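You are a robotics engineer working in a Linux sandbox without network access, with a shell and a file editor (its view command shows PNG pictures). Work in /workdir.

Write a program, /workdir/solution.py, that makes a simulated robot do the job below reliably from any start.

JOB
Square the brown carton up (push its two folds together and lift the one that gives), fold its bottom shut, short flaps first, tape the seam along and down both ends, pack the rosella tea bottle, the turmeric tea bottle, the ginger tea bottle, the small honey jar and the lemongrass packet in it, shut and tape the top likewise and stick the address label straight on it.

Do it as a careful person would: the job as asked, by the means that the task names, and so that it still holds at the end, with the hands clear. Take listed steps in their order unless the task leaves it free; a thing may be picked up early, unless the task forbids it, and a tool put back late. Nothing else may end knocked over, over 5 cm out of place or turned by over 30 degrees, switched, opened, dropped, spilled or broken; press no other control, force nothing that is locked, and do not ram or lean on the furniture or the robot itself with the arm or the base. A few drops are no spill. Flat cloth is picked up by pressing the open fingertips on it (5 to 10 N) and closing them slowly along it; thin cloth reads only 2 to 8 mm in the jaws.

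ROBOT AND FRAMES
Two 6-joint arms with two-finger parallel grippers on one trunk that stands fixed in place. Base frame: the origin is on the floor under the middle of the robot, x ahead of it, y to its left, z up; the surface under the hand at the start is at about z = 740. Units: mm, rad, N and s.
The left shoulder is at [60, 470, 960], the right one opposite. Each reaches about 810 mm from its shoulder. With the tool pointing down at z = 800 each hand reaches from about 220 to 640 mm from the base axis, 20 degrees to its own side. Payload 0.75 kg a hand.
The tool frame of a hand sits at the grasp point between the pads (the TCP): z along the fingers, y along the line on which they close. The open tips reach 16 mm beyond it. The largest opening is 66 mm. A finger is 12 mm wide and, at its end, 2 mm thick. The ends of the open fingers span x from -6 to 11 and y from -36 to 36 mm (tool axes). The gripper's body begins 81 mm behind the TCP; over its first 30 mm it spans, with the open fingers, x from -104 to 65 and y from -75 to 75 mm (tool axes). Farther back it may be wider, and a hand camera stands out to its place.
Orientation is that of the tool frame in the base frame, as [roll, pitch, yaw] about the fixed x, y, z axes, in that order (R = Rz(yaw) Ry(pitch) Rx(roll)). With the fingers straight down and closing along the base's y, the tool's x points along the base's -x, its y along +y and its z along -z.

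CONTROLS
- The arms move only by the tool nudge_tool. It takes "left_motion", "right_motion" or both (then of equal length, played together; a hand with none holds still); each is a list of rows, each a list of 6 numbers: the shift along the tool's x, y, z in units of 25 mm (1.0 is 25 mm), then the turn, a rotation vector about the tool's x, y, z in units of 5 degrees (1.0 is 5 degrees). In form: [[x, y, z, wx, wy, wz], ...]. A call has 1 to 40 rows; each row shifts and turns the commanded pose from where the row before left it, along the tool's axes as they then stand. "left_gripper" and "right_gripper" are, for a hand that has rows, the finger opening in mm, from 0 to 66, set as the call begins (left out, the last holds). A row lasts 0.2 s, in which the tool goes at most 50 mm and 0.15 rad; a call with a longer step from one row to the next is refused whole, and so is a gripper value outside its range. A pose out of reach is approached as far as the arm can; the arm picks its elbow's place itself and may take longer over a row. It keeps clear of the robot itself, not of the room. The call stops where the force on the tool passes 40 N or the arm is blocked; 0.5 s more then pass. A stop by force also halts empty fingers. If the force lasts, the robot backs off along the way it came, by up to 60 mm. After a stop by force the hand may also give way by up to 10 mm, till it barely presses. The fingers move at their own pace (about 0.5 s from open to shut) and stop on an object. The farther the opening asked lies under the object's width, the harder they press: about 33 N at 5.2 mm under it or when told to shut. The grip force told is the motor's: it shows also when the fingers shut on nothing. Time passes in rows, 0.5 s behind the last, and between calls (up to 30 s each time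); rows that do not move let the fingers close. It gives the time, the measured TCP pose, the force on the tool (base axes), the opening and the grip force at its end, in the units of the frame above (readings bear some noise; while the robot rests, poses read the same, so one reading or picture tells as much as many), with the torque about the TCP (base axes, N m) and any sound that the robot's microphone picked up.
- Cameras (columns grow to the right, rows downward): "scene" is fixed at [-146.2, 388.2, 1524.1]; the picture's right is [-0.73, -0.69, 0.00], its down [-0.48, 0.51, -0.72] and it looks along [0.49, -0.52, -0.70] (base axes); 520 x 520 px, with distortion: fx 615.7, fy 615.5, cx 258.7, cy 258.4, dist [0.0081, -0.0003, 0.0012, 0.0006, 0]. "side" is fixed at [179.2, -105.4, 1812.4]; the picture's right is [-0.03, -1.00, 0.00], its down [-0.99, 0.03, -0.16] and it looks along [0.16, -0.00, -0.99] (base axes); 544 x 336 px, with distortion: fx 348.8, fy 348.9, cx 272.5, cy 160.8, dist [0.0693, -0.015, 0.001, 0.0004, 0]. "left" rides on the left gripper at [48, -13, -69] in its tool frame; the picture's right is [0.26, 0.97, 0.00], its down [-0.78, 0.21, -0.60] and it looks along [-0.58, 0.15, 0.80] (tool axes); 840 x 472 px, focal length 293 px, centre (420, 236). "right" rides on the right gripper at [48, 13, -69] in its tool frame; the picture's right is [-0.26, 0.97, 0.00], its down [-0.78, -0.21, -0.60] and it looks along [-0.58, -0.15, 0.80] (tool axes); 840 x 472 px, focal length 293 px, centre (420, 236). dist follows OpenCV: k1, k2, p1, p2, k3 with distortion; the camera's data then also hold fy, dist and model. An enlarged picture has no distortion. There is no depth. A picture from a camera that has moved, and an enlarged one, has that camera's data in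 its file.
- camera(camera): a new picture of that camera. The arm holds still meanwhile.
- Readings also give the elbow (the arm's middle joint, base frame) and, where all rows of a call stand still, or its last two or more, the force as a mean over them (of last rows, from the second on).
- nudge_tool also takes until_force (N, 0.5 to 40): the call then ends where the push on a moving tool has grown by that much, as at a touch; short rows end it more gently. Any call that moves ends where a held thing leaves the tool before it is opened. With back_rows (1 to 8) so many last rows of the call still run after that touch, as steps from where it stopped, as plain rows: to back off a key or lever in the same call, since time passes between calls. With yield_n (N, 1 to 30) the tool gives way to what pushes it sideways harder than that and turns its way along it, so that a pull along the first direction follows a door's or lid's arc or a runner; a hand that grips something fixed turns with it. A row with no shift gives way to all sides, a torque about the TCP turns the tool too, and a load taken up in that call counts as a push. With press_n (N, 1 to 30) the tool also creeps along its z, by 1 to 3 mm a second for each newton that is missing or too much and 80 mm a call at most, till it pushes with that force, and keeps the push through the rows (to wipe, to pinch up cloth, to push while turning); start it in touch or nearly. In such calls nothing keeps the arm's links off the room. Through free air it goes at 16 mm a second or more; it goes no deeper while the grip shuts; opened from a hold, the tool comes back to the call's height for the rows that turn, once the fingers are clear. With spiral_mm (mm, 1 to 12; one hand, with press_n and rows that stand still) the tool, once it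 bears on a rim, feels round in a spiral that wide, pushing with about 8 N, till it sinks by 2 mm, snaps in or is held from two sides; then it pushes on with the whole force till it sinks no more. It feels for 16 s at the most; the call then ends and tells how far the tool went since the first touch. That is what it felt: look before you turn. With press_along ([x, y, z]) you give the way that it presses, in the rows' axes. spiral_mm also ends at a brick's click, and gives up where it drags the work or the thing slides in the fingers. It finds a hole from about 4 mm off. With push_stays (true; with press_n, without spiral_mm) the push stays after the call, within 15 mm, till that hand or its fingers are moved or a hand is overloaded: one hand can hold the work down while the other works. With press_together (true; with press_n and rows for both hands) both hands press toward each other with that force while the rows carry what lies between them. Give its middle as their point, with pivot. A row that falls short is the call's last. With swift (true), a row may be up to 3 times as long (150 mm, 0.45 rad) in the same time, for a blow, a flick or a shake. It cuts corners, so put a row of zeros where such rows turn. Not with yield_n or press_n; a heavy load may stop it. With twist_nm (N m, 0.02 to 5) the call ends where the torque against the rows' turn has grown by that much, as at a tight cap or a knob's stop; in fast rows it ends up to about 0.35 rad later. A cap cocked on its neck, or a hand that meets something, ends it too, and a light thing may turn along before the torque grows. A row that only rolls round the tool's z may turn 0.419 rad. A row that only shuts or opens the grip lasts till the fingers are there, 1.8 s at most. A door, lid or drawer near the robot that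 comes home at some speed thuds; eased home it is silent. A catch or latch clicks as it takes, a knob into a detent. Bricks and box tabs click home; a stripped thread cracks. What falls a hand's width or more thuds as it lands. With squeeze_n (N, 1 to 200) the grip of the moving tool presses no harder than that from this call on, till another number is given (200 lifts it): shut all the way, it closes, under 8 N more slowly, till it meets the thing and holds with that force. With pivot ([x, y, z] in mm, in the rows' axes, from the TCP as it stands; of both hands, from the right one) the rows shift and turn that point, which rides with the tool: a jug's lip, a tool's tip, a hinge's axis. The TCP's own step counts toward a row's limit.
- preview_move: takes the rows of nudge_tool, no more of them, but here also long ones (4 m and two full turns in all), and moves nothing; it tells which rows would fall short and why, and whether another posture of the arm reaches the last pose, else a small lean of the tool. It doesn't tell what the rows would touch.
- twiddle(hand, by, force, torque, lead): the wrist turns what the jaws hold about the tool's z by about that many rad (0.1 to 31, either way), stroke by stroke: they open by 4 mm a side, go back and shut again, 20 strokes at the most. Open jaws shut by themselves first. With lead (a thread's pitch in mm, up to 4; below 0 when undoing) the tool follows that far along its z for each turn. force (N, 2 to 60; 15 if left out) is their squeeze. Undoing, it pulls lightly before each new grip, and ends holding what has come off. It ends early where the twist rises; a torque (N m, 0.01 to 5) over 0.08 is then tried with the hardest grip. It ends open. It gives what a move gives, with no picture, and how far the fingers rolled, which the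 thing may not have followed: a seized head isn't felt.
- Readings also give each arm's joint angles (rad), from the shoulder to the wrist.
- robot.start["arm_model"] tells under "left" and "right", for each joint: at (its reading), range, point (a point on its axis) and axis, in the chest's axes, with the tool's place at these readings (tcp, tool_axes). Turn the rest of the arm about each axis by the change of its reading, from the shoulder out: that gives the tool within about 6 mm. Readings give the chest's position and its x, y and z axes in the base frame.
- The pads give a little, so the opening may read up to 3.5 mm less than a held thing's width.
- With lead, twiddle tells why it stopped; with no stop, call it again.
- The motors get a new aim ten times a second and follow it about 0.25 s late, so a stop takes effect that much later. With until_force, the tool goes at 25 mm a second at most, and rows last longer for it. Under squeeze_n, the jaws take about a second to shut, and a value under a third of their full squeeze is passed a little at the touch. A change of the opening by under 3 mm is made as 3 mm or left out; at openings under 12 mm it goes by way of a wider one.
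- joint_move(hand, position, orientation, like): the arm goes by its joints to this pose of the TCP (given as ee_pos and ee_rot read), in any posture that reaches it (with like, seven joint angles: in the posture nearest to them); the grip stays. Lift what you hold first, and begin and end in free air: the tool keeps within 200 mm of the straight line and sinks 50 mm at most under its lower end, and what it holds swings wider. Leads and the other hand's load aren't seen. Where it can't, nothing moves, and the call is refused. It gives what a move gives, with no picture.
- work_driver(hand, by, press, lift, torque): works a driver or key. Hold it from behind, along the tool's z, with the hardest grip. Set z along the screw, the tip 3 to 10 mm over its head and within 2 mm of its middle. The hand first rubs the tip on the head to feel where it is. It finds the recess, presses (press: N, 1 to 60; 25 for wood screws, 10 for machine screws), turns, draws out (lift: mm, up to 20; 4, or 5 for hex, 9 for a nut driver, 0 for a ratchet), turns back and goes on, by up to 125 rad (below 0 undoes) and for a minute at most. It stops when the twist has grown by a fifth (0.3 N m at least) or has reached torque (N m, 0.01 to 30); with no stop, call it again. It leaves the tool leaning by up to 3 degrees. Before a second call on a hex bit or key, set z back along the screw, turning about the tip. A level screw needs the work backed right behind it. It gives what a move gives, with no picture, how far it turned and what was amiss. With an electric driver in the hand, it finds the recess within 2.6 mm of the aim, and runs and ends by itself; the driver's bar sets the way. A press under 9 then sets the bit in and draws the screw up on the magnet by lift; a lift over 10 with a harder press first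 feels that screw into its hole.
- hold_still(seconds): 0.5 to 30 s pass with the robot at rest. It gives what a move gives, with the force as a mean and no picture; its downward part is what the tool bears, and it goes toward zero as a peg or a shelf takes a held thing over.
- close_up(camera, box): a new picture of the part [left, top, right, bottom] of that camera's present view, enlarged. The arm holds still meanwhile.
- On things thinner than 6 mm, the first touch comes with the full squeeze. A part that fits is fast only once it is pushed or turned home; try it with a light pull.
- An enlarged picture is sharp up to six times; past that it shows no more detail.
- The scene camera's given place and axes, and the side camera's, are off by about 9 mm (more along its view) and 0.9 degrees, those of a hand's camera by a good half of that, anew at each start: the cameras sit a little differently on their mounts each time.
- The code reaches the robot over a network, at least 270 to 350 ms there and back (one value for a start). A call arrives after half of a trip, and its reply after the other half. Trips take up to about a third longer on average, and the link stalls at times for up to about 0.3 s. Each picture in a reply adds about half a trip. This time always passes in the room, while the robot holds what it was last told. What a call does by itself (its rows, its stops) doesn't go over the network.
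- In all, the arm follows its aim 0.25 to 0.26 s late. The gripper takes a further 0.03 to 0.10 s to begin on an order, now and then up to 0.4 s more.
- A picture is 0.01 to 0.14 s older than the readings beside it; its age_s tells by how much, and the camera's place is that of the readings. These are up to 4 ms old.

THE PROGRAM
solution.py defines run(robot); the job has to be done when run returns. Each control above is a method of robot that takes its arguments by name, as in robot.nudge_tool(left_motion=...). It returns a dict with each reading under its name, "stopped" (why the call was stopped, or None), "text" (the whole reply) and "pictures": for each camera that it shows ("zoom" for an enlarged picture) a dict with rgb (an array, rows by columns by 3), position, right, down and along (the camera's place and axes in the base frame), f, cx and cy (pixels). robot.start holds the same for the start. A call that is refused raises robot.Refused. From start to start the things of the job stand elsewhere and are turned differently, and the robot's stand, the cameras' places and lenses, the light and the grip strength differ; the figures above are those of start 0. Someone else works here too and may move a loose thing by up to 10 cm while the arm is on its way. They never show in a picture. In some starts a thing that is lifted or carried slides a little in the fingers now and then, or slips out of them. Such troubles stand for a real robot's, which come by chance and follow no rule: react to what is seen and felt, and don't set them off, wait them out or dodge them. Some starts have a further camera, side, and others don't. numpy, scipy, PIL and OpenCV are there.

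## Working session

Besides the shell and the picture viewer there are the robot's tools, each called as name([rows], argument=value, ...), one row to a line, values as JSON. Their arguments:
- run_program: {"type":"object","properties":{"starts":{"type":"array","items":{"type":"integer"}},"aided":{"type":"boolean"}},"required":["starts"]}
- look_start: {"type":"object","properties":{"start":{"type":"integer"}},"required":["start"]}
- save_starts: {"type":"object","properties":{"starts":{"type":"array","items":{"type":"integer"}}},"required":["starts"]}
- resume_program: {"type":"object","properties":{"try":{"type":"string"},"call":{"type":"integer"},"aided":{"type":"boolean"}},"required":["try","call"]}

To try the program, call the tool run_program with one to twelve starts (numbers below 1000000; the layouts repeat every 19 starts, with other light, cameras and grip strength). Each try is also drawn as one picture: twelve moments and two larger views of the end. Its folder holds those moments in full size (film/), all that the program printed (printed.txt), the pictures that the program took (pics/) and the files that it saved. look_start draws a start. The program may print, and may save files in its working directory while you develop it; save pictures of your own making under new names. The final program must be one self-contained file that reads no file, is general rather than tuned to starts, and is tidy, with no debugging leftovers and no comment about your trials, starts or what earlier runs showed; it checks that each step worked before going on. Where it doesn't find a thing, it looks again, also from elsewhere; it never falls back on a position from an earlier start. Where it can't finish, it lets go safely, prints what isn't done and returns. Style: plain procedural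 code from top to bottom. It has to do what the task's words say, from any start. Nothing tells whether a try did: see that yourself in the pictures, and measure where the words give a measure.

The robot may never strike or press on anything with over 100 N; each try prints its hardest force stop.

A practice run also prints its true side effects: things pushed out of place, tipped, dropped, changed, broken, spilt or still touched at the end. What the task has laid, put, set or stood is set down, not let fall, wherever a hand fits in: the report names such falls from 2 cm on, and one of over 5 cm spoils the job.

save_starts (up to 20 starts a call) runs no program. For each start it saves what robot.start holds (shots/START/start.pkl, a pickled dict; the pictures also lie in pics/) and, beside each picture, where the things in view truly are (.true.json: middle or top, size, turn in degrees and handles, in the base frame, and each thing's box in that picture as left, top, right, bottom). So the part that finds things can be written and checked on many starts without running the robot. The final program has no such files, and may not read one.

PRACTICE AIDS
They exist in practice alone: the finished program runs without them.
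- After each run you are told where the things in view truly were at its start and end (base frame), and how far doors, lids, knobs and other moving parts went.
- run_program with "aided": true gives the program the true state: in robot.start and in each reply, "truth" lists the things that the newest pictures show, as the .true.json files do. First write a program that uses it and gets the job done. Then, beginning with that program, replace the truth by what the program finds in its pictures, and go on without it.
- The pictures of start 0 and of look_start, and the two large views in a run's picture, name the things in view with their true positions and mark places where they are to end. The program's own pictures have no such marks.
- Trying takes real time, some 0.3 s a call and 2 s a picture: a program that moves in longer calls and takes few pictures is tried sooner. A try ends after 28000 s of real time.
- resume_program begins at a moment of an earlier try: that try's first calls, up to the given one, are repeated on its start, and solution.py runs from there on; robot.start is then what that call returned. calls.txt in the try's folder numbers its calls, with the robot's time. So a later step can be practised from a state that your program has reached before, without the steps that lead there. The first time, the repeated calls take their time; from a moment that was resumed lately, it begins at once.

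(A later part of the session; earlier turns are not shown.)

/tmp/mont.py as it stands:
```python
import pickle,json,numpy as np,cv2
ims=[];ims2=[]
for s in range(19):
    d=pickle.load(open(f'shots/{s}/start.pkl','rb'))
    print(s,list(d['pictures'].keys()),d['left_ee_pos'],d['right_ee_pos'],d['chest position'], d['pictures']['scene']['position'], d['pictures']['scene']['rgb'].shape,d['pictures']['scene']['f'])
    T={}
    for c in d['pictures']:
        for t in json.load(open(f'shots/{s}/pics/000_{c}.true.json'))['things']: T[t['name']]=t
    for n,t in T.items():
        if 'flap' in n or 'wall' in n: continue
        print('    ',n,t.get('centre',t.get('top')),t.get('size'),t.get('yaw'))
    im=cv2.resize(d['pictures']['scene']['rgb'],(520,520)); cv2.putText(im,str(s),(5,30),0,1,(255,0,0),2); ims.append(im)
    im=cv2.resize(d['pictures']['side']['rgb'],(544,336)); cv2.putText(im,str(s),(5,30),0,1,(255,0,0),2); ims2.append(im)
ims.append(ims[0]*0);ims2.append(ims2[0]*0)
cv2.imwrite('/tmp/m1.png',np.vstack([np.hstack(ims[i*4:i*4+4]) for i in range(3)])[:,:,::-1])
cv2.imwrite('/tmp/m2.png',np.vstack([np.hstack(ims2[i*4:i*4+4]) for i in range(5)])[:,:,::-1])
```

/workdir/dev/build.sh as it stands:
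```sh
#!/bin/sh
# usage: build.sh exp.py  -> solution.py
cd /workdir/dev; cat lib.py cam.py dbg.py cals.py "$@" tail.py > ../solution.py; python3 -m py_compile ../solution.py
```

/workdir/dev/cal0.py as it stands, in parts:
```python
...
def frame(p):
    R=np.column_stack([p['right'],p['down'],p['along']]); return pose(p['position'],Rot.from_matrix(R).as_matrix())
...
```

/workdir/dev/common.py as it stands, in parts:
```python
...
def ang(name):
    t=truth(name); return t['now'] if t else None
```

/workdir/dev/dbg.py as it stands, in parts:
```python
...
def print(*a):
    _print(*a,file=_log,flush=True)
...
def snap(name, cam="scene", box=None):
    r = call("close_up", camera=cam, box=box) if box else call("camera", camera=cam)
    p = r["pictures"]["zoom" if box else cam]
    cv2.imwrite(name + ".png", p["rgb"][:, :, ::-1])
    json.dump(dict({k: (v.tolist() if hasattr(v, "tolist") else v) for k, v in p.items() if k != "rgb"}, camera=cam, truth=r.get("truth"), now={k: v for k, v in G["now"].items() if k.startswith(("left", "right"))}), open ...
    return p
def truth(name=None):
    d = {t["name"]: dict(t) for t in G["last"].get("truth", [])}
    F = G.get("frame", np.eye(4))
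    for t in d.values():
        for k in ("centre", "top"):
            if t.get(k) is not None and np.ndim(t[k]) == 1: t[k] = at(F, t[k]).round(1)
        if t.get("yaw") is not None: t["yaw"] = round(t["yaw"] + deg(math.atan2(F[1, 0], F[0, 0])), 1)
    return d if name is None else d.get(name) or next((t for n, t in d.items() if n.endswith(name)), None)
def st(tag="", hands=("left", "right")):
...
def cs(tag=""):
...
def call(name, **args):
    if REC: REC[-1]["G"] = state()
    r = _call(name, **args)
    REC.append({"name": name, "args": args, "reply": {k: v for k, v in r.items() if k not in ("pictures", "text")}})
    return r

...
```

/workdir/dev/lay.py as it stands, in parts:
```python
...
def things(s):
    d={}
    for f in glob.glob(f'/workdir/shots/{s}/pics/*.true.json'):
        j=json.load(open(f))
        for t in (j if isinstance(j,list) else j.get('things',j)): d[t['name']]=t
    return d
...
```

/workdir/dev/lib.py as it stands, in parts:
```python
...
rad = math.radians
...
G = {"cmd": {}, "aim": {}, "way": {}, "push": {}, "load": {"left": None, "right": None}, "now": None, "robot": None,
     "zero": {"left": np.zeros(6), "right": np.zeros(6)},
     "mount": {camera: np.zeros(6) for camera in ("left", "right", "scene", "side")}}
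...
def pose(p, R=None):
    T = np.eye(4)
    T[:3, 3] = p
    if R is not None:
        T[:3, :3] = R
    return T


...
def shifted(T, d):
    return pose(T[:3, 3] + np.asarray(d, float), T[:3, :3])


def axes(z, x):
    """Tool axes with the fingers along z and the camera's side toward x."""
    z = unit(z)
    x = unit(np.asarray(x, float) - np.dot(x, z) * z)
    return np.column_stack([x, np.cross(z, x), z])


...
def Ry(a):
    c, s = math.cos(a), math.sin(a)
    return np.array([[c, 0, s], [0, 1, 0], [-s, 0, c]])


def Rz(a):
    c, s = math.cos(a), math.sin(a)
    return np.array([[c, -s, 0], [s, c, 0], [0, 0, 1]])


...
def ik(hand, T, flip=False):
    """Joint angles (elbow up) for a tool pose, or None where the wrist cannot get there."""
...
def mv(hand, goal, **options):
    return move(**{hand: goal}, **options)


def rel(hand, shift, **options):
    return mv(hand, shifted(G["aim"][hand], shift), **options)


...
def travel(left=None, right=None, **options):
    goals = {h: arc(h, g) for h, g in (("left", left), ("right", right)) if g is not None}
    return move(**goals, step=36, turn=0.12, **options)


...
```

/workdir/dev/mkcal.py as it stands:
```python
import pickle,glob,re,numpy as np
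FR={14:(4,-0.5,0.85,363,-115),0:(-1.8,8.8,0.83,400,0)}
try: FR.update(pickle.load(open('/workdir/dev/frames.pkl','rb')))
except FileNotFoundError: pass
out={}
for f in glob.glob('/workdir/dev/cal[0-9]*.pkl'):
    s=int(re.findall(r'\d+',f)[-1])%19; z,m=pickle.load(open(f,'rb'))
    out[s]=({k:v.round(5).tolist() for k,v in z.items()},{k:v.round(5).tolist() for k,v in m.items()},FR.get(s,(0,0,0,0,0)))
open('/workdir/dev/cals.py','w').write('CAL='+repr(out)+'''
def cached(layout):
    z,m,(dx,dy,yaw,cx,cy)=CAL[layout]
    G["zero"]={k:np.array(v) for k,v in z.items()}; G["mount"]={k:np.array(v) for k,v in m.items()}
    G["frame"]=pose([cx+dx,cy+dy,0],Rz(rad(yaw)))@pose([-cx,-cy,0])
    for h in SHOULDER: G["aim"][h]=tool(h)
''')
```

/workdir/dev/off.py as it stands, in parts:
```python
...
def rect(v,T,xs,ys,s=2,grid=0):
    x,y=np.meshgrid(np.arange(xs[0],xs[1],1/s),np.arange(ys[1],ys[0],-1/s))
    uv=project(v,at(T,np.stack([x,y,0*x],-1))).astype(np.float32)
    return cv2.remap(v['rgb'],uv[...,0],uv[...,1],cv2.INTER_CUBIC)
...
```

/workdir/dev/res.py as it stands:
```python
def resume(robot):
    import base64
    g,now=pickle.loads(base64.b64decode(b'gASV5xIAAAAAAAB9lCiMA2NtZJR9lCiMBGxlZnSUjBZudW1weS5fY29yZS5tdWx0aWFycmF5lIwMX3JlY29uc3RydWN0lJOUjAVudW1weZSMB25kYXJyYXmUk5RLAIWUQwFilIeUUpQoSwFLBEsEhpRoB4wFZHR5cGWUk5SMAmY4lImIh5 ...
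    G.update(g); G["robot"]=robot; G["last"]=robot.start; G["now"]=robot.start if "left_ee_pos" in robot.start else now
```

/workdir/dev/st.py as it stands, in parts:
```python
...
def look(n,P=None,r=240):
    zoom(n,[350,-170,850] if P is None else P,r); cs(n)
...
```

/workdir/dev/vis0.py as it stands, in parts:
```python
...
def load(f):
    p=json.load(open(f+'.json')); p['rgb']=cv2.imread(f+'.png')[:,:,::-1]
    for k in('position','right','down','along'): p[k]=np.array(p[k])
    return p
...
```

```bash
cd /workdir/dev
cat > t4.py <<'EOF'
from off import *
for de in (30,40):
  for up in (1,-1):
    out=[]
    for k in range(7):
        t=k/6; phi=rad(90*t)
        c=np.array([365,-215,818.])*(1-t)+np.array([330,0,879.])*t+[0,0,60*math.sin(math.pi*t)]
        d=np.array([math.cos(rad(de)),-math.sin(rad(de)),0])
        R=Ry(phi+rad(10))@axes(d,[0,up,0])
        q=ik('left',pose(c+Ry(phi)@[-132,15,77],R))
        out.append('x' if q is None else str(q.round(1)))
    print(de,'cam left' if up>0 else 'cam right',*out)
EOF
python3 t4.py
```

```text
30 cam left [ 1.6  1.1  0.9 -1.6  1.   0.5] [ 1.5  0.8  1.1 -1.3  0.9  0.3] [ 1.4  0.6  1.2 -0.9  0.8  0. ] [ 1.3  0.5  1.1 -0.4  0.9 -0.3] [ 1.1  0.4  1.1 -0.   1.  -0.6] [ 0.9  0.5  1.   0.3  1.2 -0.7] [ 0.8  0.6  1.   0.5  1.4 -0.8]
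30 cam right [ 1.6  1.1  0.9 -1.6  1.  -2.7] [ 1.5  0.8  1.1 -1.3  0.9 -2.8] [ 1.4  0.6  1.2 -0.9  0.8 -3.1] [ 1.3  0.5  1.1 -0.4  0.9  2.8] [ 1.1  0.4  1.1 -0.   1.   2.6] [0.9 0.5 1.  0.3 1.2 2.4] [0.8 0.6 1.  0.5 1.4 2.3]
40 cam left [ 1.5  1.   1.1 -1.9  0.9  0.7] [ 1.5  0.7  1.3 -1.6  0.7  0.6] [ 1.4  0.5  1.4 -1.   0.5  0.1] [ 1.2  0.4  1.3 -0.3  0.6 -0.4] [ 1.   0.4  1.3  0.1  0.8 -0.7] [ 0.9  0.4  1.2  0.5  1.  -0.9] [ 0.7  0.5  1.2  0.7  1.2 -1. ]
40 cam right [ 1.5  1.   1.1 -1.9  0.9 -2.4] [ 1.5  0.7  1.3 -1.6  0.7 -2.6] [ 1.4  0.5  1.4 -1.   0.5 -3. ] [ 1.2  0.4  1.3 -0.3  0.6  2.8] [1.  0.4 1.3 0.1 0.8 2.4] [0.9 0.4 1.2 0.5 1.  2.3] [0.7 0.5 1.2 0.7 1.2 2.2]
```

```bash
cd /workdir/dev; cat > e22.py <<'EOF'
def run(robot):
    resume(robot); cached(14); call('hold_still',seconds=0.5)
    t=truth('brown carton'); yaw=rad(t['yaw']+90); th=rad(ang('left wall') or 90)
    c0=np.array(t['centre'])+Rz(yaw)@[0,-150*math.cos(th),76]
    de=rad(30); R0=Ry(rad(10))@axes([math.cos(de),-math.sin(de),0],Y)
    def hand(c,yaw,phi,back=0):
        B=pose(c,Rz(yaw)@Ry(phi)); return B@pose([-130,15,77],R0)@pose([0,0,-back])
    rel('left',[0,20,130]); rel('right',[-20,-60,80])
    travel(left=shifted(hand(c0,yaw,0,45),[0,0,110]),grip=40); st('above')
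    mv('left',hand(c0,yaw,0,45),step=12); st('before'); snap('l0','left')
    mv('left',hand(c0,yaw,0),step=8); st('in'); cs()
    rel('left',[0,0,0],grip=0,rest=4); st('pinch'); look('z0')
    G['load']['left']=(1.1,[0,0,110])
    goal=np.array([330,-70,0.]); path=[]
    for k in range(0,10):
        phi=rad(10*k); s=k/9
        c=c0*(1-s)+goal*s; c[2]=740+78*math.cos(phi)+140*math.sin(phi)+30
        path.append(hand(c,yaw*(1-s),phi))
    for a,b in((0,1),(1,5),(5,10)):
        mv('left',path[a:b],step=15,turn=0.08); st(b); look(f'z{b}')
    mv('left',hand(goal+[0,0,880],0,rad(90)),step=6); st('down'); cs()
    G['load']['left']=None
    rel('left',[0,0,0],grip=30,rest=4); mv('left',hand(goal+[0,0,880],0,rad(90),60),step=10); look('z11'); print(truth('brown carton'),truth('inside'))
EOF
./build.sh common.py sq.py st.py res.py e22.py && ./dry.py 27 14 31
```

```text
dry: calls 9 time 82 | last: ['return move(**{hand: goal}, **options)', 'raise Trouble(f"the {h} hand cannot reach {np.round(poses[h][-1][:3, 3])}")', '<run_path>.Trouble: the left hand cannot reach [ 407.  -55. 1040.]'] None
```

```bash
cd /workdir/dev; sed -i 's/goal=np.array(\[330,-70,0.\])/goal=np.array([310,-15,0.])/' e22.py; ./build.sh common.py sq.py st.py res.py e22.py && ./dry.py 27 14 31
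```

```text
dry: calls 13 time 93 | last: {'name': 'brown carton', 'centre': array([ 369.3, -203.5,  742. ]), 'size': [220.0, 131.0, 4.0], 'yaw': -93.2, 'tilt': 0, 'foot_top_z': [740.0, 743.0]} {'name': 'brown carton inside', 'top': array([ 309.2, -199.4,  818. ]), 'size': [208.0, 138.0], 'yaw': -93.2}
```

resume_program(try="027_start14", call=31, aided=true)

```text
start 14: the program ran to its end; ended at 98 s after 20 calls; force stops 0; side effects: none; picture: runs/042_start14/film.png
truly, at the start (base frame, mm): brown carton middle [363.0, -75.0, 742.0], turned -90.0 degrees; rosella tea bottle middle [421.0, 278.0, 795.0], turned 113.0 degrees; brown carton inside top [303.0, -75.0, 818.0], turned -90.0 degrees; turmeric tea bottle middle [247.0, 180.0, 795.0], turned -92.0 degrees; ginger tea bottle middle [251.0, 255.0, 795.0], turned -106.0 degrees; small honey jar middle [316.0, 140.0, 772.0], turned 88.0 degrees; lemongrass packet middle [334.0, 259.0, 770.0], turned 87.0 degrees; address label middle [478.0, 175.0, 815.0], turned -90.0 degrees; brown carton left wall middle [363.0, -40.0, 748.0], turned to 2.0 degrees (shut 90.0, open 0.0); brown carton left bottom flap middle [263.0, -40.0, 748.0], turned to 0.0 degrees (shut 90.0, open 0.0); brown carton front bottom flap middle [259.0, -75.0, 742.0], turned to 0.0 degrees (shut 90.0, open 0.0); brown carton left top flap middle [463.0, -40.0, 748.0], turned to 0.0 degrees (shut 90.0, open 0.0); brown carton front top flap middle [467.0, -75.0, 742.0], turned to 0.0 degrees (shut 90.0, open 0.0); brown carton back wall middle [363.0, -225.0, 751.0], turned to 178.0 degrees (shut 90.0, open 0.0); brown carton back bottom flap middle [259.0, -225.0, 751.0], turned to 0.0 degrees (shut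 90.0, open 0.0); brown carton back top flap middle [467.0, -225.0, 751.0], turned to 0.0 degrees (shut 90.0, open 0.0)
truly, at the end (base frame, mm): brown carton middle [218.0, 2.0, 881.0], turned -90.0 degrees; rosella tea bottle middle [421.0, 278.0, 795.0], turned 113.0 degrees; brown carton inside top [295.0, 2.0, 941.0], turned -90.0 degrees; turmeric tea bottle middle [247.0, 180.0, 795.0], turned -92.0 degrees; ginger tea bottle middle [251.0, 255.0, 795.0], turned -106.0 degrees; small honey jar middle [316.0, 140.0, 772.0], turned 88.0 degrees; lemongrass packet middle [334.0, 259.0, 770.0], turned 87.0 degrees; address label middle [478.0, 175.0, 815.0], turned -90.0 degrees; brown carton back bottom flap middle [372.0, -13.0, 985.0], turned to -1.4 degrees (shut 90.0, open 0.0); brown carton left bottom flap middle [295.0, 106.0, 981.0], turned to 0.0 degrees (shut 90.0, open 0.0); brown carton back wall middle [371.0, -13.0, 881.0], turned to 95.7 degrees (shut 90.0, open 0.0); brown carton front bottom flap middle [218.0, 2.0, 985.0], turned to 0.0 degrees (shut 90.0, open 0.0); brown carton right bottom flap middle [294.0, -117.0, 981.0], turned to -0.0 degrees (shut 90.0, open 0.0); brown carton left wall middle [295.0, 106.0, 881.0], turned to 84.3 degrees (shut 90.0, open 0.0); brown carton right wall middle [294.0, -117.0, 881.0], turned to 84.3 degrees (shut 90.0, open 0.0); blue tape gun middle [372.0, -471.0, 769.0], turned 10.0 degrees
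truly, parts that move: brown carton left wall turns from 90 (shut) to 0 (open) degrees: 2 at the start, 2 to 84.9 on the way, 84.3 at the end; brown carton left bottom flap turns from 90 (shut) to 0 (open) degrees: 0 at the start, 0 to 0 on the way, 0 at the end; brown carton front bottom flap turns from 90 (shut) to 0 (open) degrees: 0 at the start, 0 to 0 on the way, 0 at the end; brown carton left top flap turns from 90 (shut) to 0 (open) degrees: 0 at the start, 0 to 0 on the way, 0 at the end; brown carton front top flap turns from 90 (shut) to 0 (open) degrees: 0 at the start, 0 to 0 on the way, 0 at the end; brown carton back wall turns from 90 (shut) to 0 (open) degrees: 178 at the start, 95.1 to 178 on the way, 95.7 at the end; brown carton back bottom flap turns from 90 (shut) to 0 (open) degrees: 0 at the start, -3.8 to 0.1 on the way, -1.4 at the end; brown carton back top flap turns from 90 (shut) to 0 (open) degrees: 0 at the start, 0 to 0.4 on the way, 0.4 at the end
```

```bash
cd /workdir/dev; ./log; ./mont.py -c 3 -w 420 l0 z0 z1 z5 z10 z11
```

```text
## /workdir/runs/042_start14
above t=72 |l [199 -170 1010] e=[-3.3 -0.2 -1.9] F=[1 12 1] g=40 |r [342 -420 1014] e=[-2.4 0.8 0.3] F=[1 0 -3] g=0
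before t=75 |l [200 -170 900] e=[-2.4 -0.2 -1.7] F=[0 8 3] g=40 |r [342 -420 1014] e=[-2.4 0.8 0.3] F=[1 0 -4] g=0
in t=77 |l [236 -195 895] e=[-3.2 -0.2 -0.5] F=[0 13 5] g=40 |r [342 -420 1014] e=[-2.4 0.8 0.3] F=[1 0 -3] g=0
 C=[369 -203 742] -93.2/0 bb=0.1 bt=0.1 lw=84.9 rw=84.9
pinch t=79 |l [237 -197 899] e=[-2.1 -2. 3.5] F=[1 8 6] g=3 |r [342 -420 1014] e=[-2.4 0.8 0.3] F=[1 0 -4] g=0
z0 C=[369 -203 742] -93.2/0 bb=-3.8 bt=0.1 lw=84.2 rw=84.2
1 t=82 |l [241 -195 926] e=[1.9 -0. 1.2] F=[1 -14 -5] g=2 |r [342 -420 1014] e=[-2.4 0.8 0.3] F=[1 0 -4] g=0
z1 C=[354 -200 757] -93.2/7 bb=-3 bt=0.1 lw=84.5 rw=84.5
5 t=86 |l [294 -109 1063] e=[1.3 1.6 1.] F=[0 -2 -6] g=2 |r [342 -420 1014] e=[-2.4 0.8 0.3] F=[1 0 -4] g=0
z5 C=[258 -109 864] -91.2/50 bb=-0.3 bt=0.1 lw=84.5 rw=84.5
10 t=90 |l [388 1 1039] e=[1.3 1.3 -0.7] F=[-10 10 -6] g=2 |r [342 -420 1014] e=[-2.4 0.8 0.3] F=[1 1 -3] g=0
z10 C=[214 0 927] -89.2/97 bb=-2.5 bt=0.1 lw=84.5 rw=84.5
down t=93 |l [388 1 1012] e=[0.8 0.5 1.6] F=[11 -13 1] g=2 |r [342 -420 1014] e=[-2.4 0.8 0.3] F=[2 1 -3] g=0
 C=[215 0 899] -89.2/97 bb=-2.6 bt=0.1 lw=84.5 rw=84.5
z11 C=[220 0 881] -89.2/90 bb=-1.4 lw=84.3 rw=84.3
{'name': 'brown carton', 'centre': array([220.3, -0.7, 881.]), 'size': [220.0, 131.0, 4.0], 'yaw': -89.2, 'tilt': 90, 'foot_top_z': [816.0, 947.0]} {'name': 'brown carton inside', 'top': array([297.3, 0.5, 941.]), 'size': [208.0, 138.0], 'yaw': -89.2}
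['/workdir/runs/042_start14'] 6
```

View /tmp/a.png

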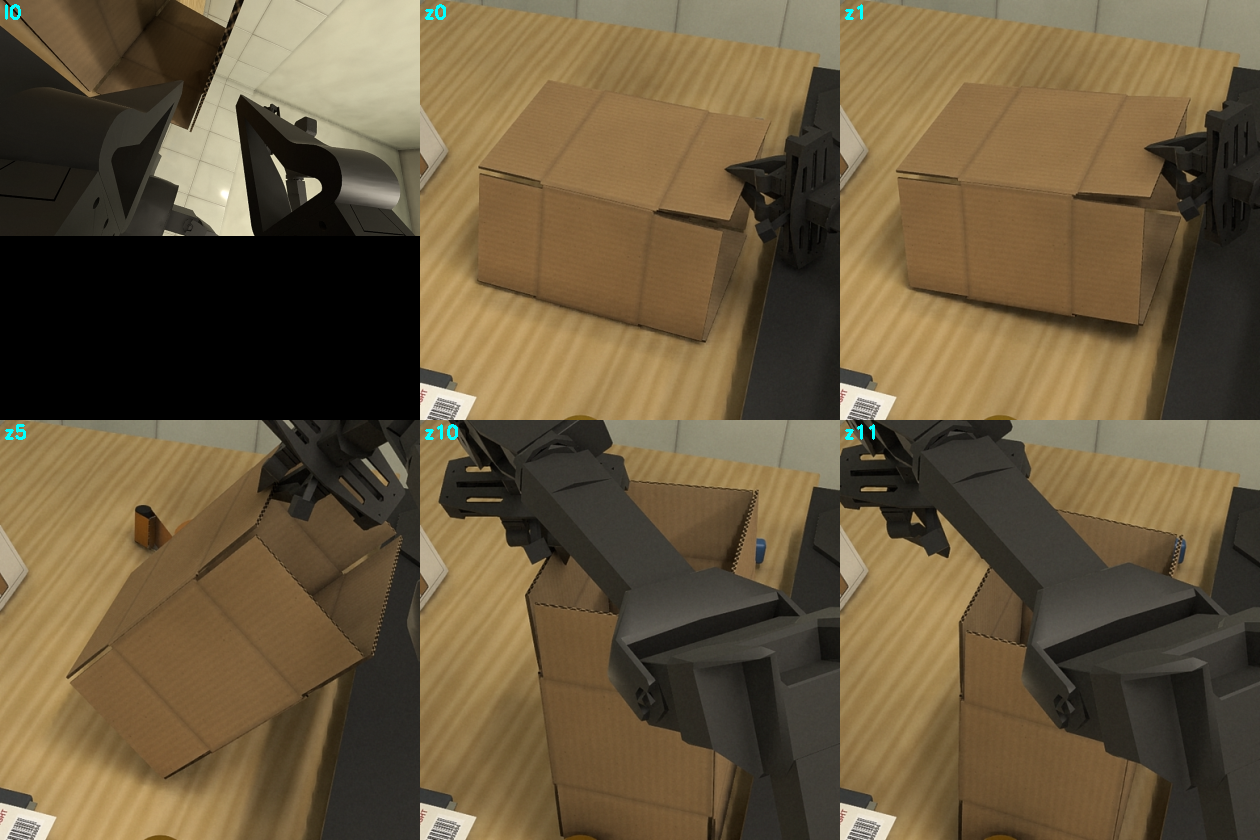

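```bash
cd /workdir/dev
python3 - <<'EOF'
from lay import *
for s in range(19):
    d=things(s); g=lambda n:next(((np.round(t['centre'][:2]).astype(int).tolist(),round(t['yaw'])) for k,t in d.items() if k.endswith(n)),None)
    # table edge from the side picture
    p=load(f'/workdir/shots/{s}/pics/000_side'); im=rect(p,pose([0,0,740]),(120,400),(-700,350),1,0).astype(float)
    wood=(im[...,0]-im[...,2]>0.22*im[...,0])&(im[...,0]>70)
    col=wood.mean(0); e=120+np.argmax(col>0.35)
    print(s,'edge',e,'carton',g('brown carton'),'feeder',g('feeder'),'label',g('label'),'gun',g('gun'),'board',g('leaflet'))
EOF
python3 lay.py
```

```text
0 edge 173 carton ([363, -175], -90) feeder ([504, 75], -90) label ([478, 75], -90) gun None board None
1 edge 221 carton None feeder ([604, 125], -90) label ([578, 125], -90) gun None board None
2 edge 190 carton ([413, -225], -90) feeder None label ([528, 25], -90) gun None board None
3 edge 182 carton ([349, -175], -75) feeder None label ([572, 131], -82) gun None board None
4 edge 188 carton ([307, -240], -79) feeder ([533, -21], -122) label ([511, -7], -122) gun None board None
5 edge 177 carton ([303, -240], -93) feeder ([470, -15], -108) label ([446, -7], -108) gun None board None
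6 edge 148 carton ([363, -175], -90) feeder None label ([478, 75], -90) gun None board None
7 edge 187 carton ([435, -127], -52) feeder ([636, 141], -107) label ([611, 149], -107) gun None board None
8 edge 185 carton ([390, -200], -82) feeder ([484, 21], -98) label ([458, 25], -98) gun None board None
9 edge 189 carton ([353, -207], -97) feeder ([508, 36], -85) label ([482, 34], -85) gun None board None
10 edge 168 carton ([462, -215], -56) feeder ([615, 83], -88) label ([589, 82], -88) gun None board None
11 edge 230 carton None feeder None label ([549, -21], -100) gun None board None
12 edge 179 carton ([363, -114], -78) feeder None label ([562, 145], -99) gun None board None
13 edge 166 carton ([526, -246], -121) feeder ([581, 91], -66) label ([558, 80], -66) gun None board None
14 edge 192 carton ([363, -75], -90) feeder None label ([478, 175], -90) gun None board None
15 edge 176 carton ([330, -158], -72) feeder None label ([446, 137], -89) gun None board None
16 edge 173 carton ([379, -233], -87) feeder None label ([525, -35], -81) gun None board None
17 edge 179 carton ([336, -263], -84) feeder ([534, 17], -78) label ([509, 12], -78) gun ([468, -600], 31) board None
18 edge 178 carton ([477, -272], -73) feeder None label ([567, -10], -77) gun None board None
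```

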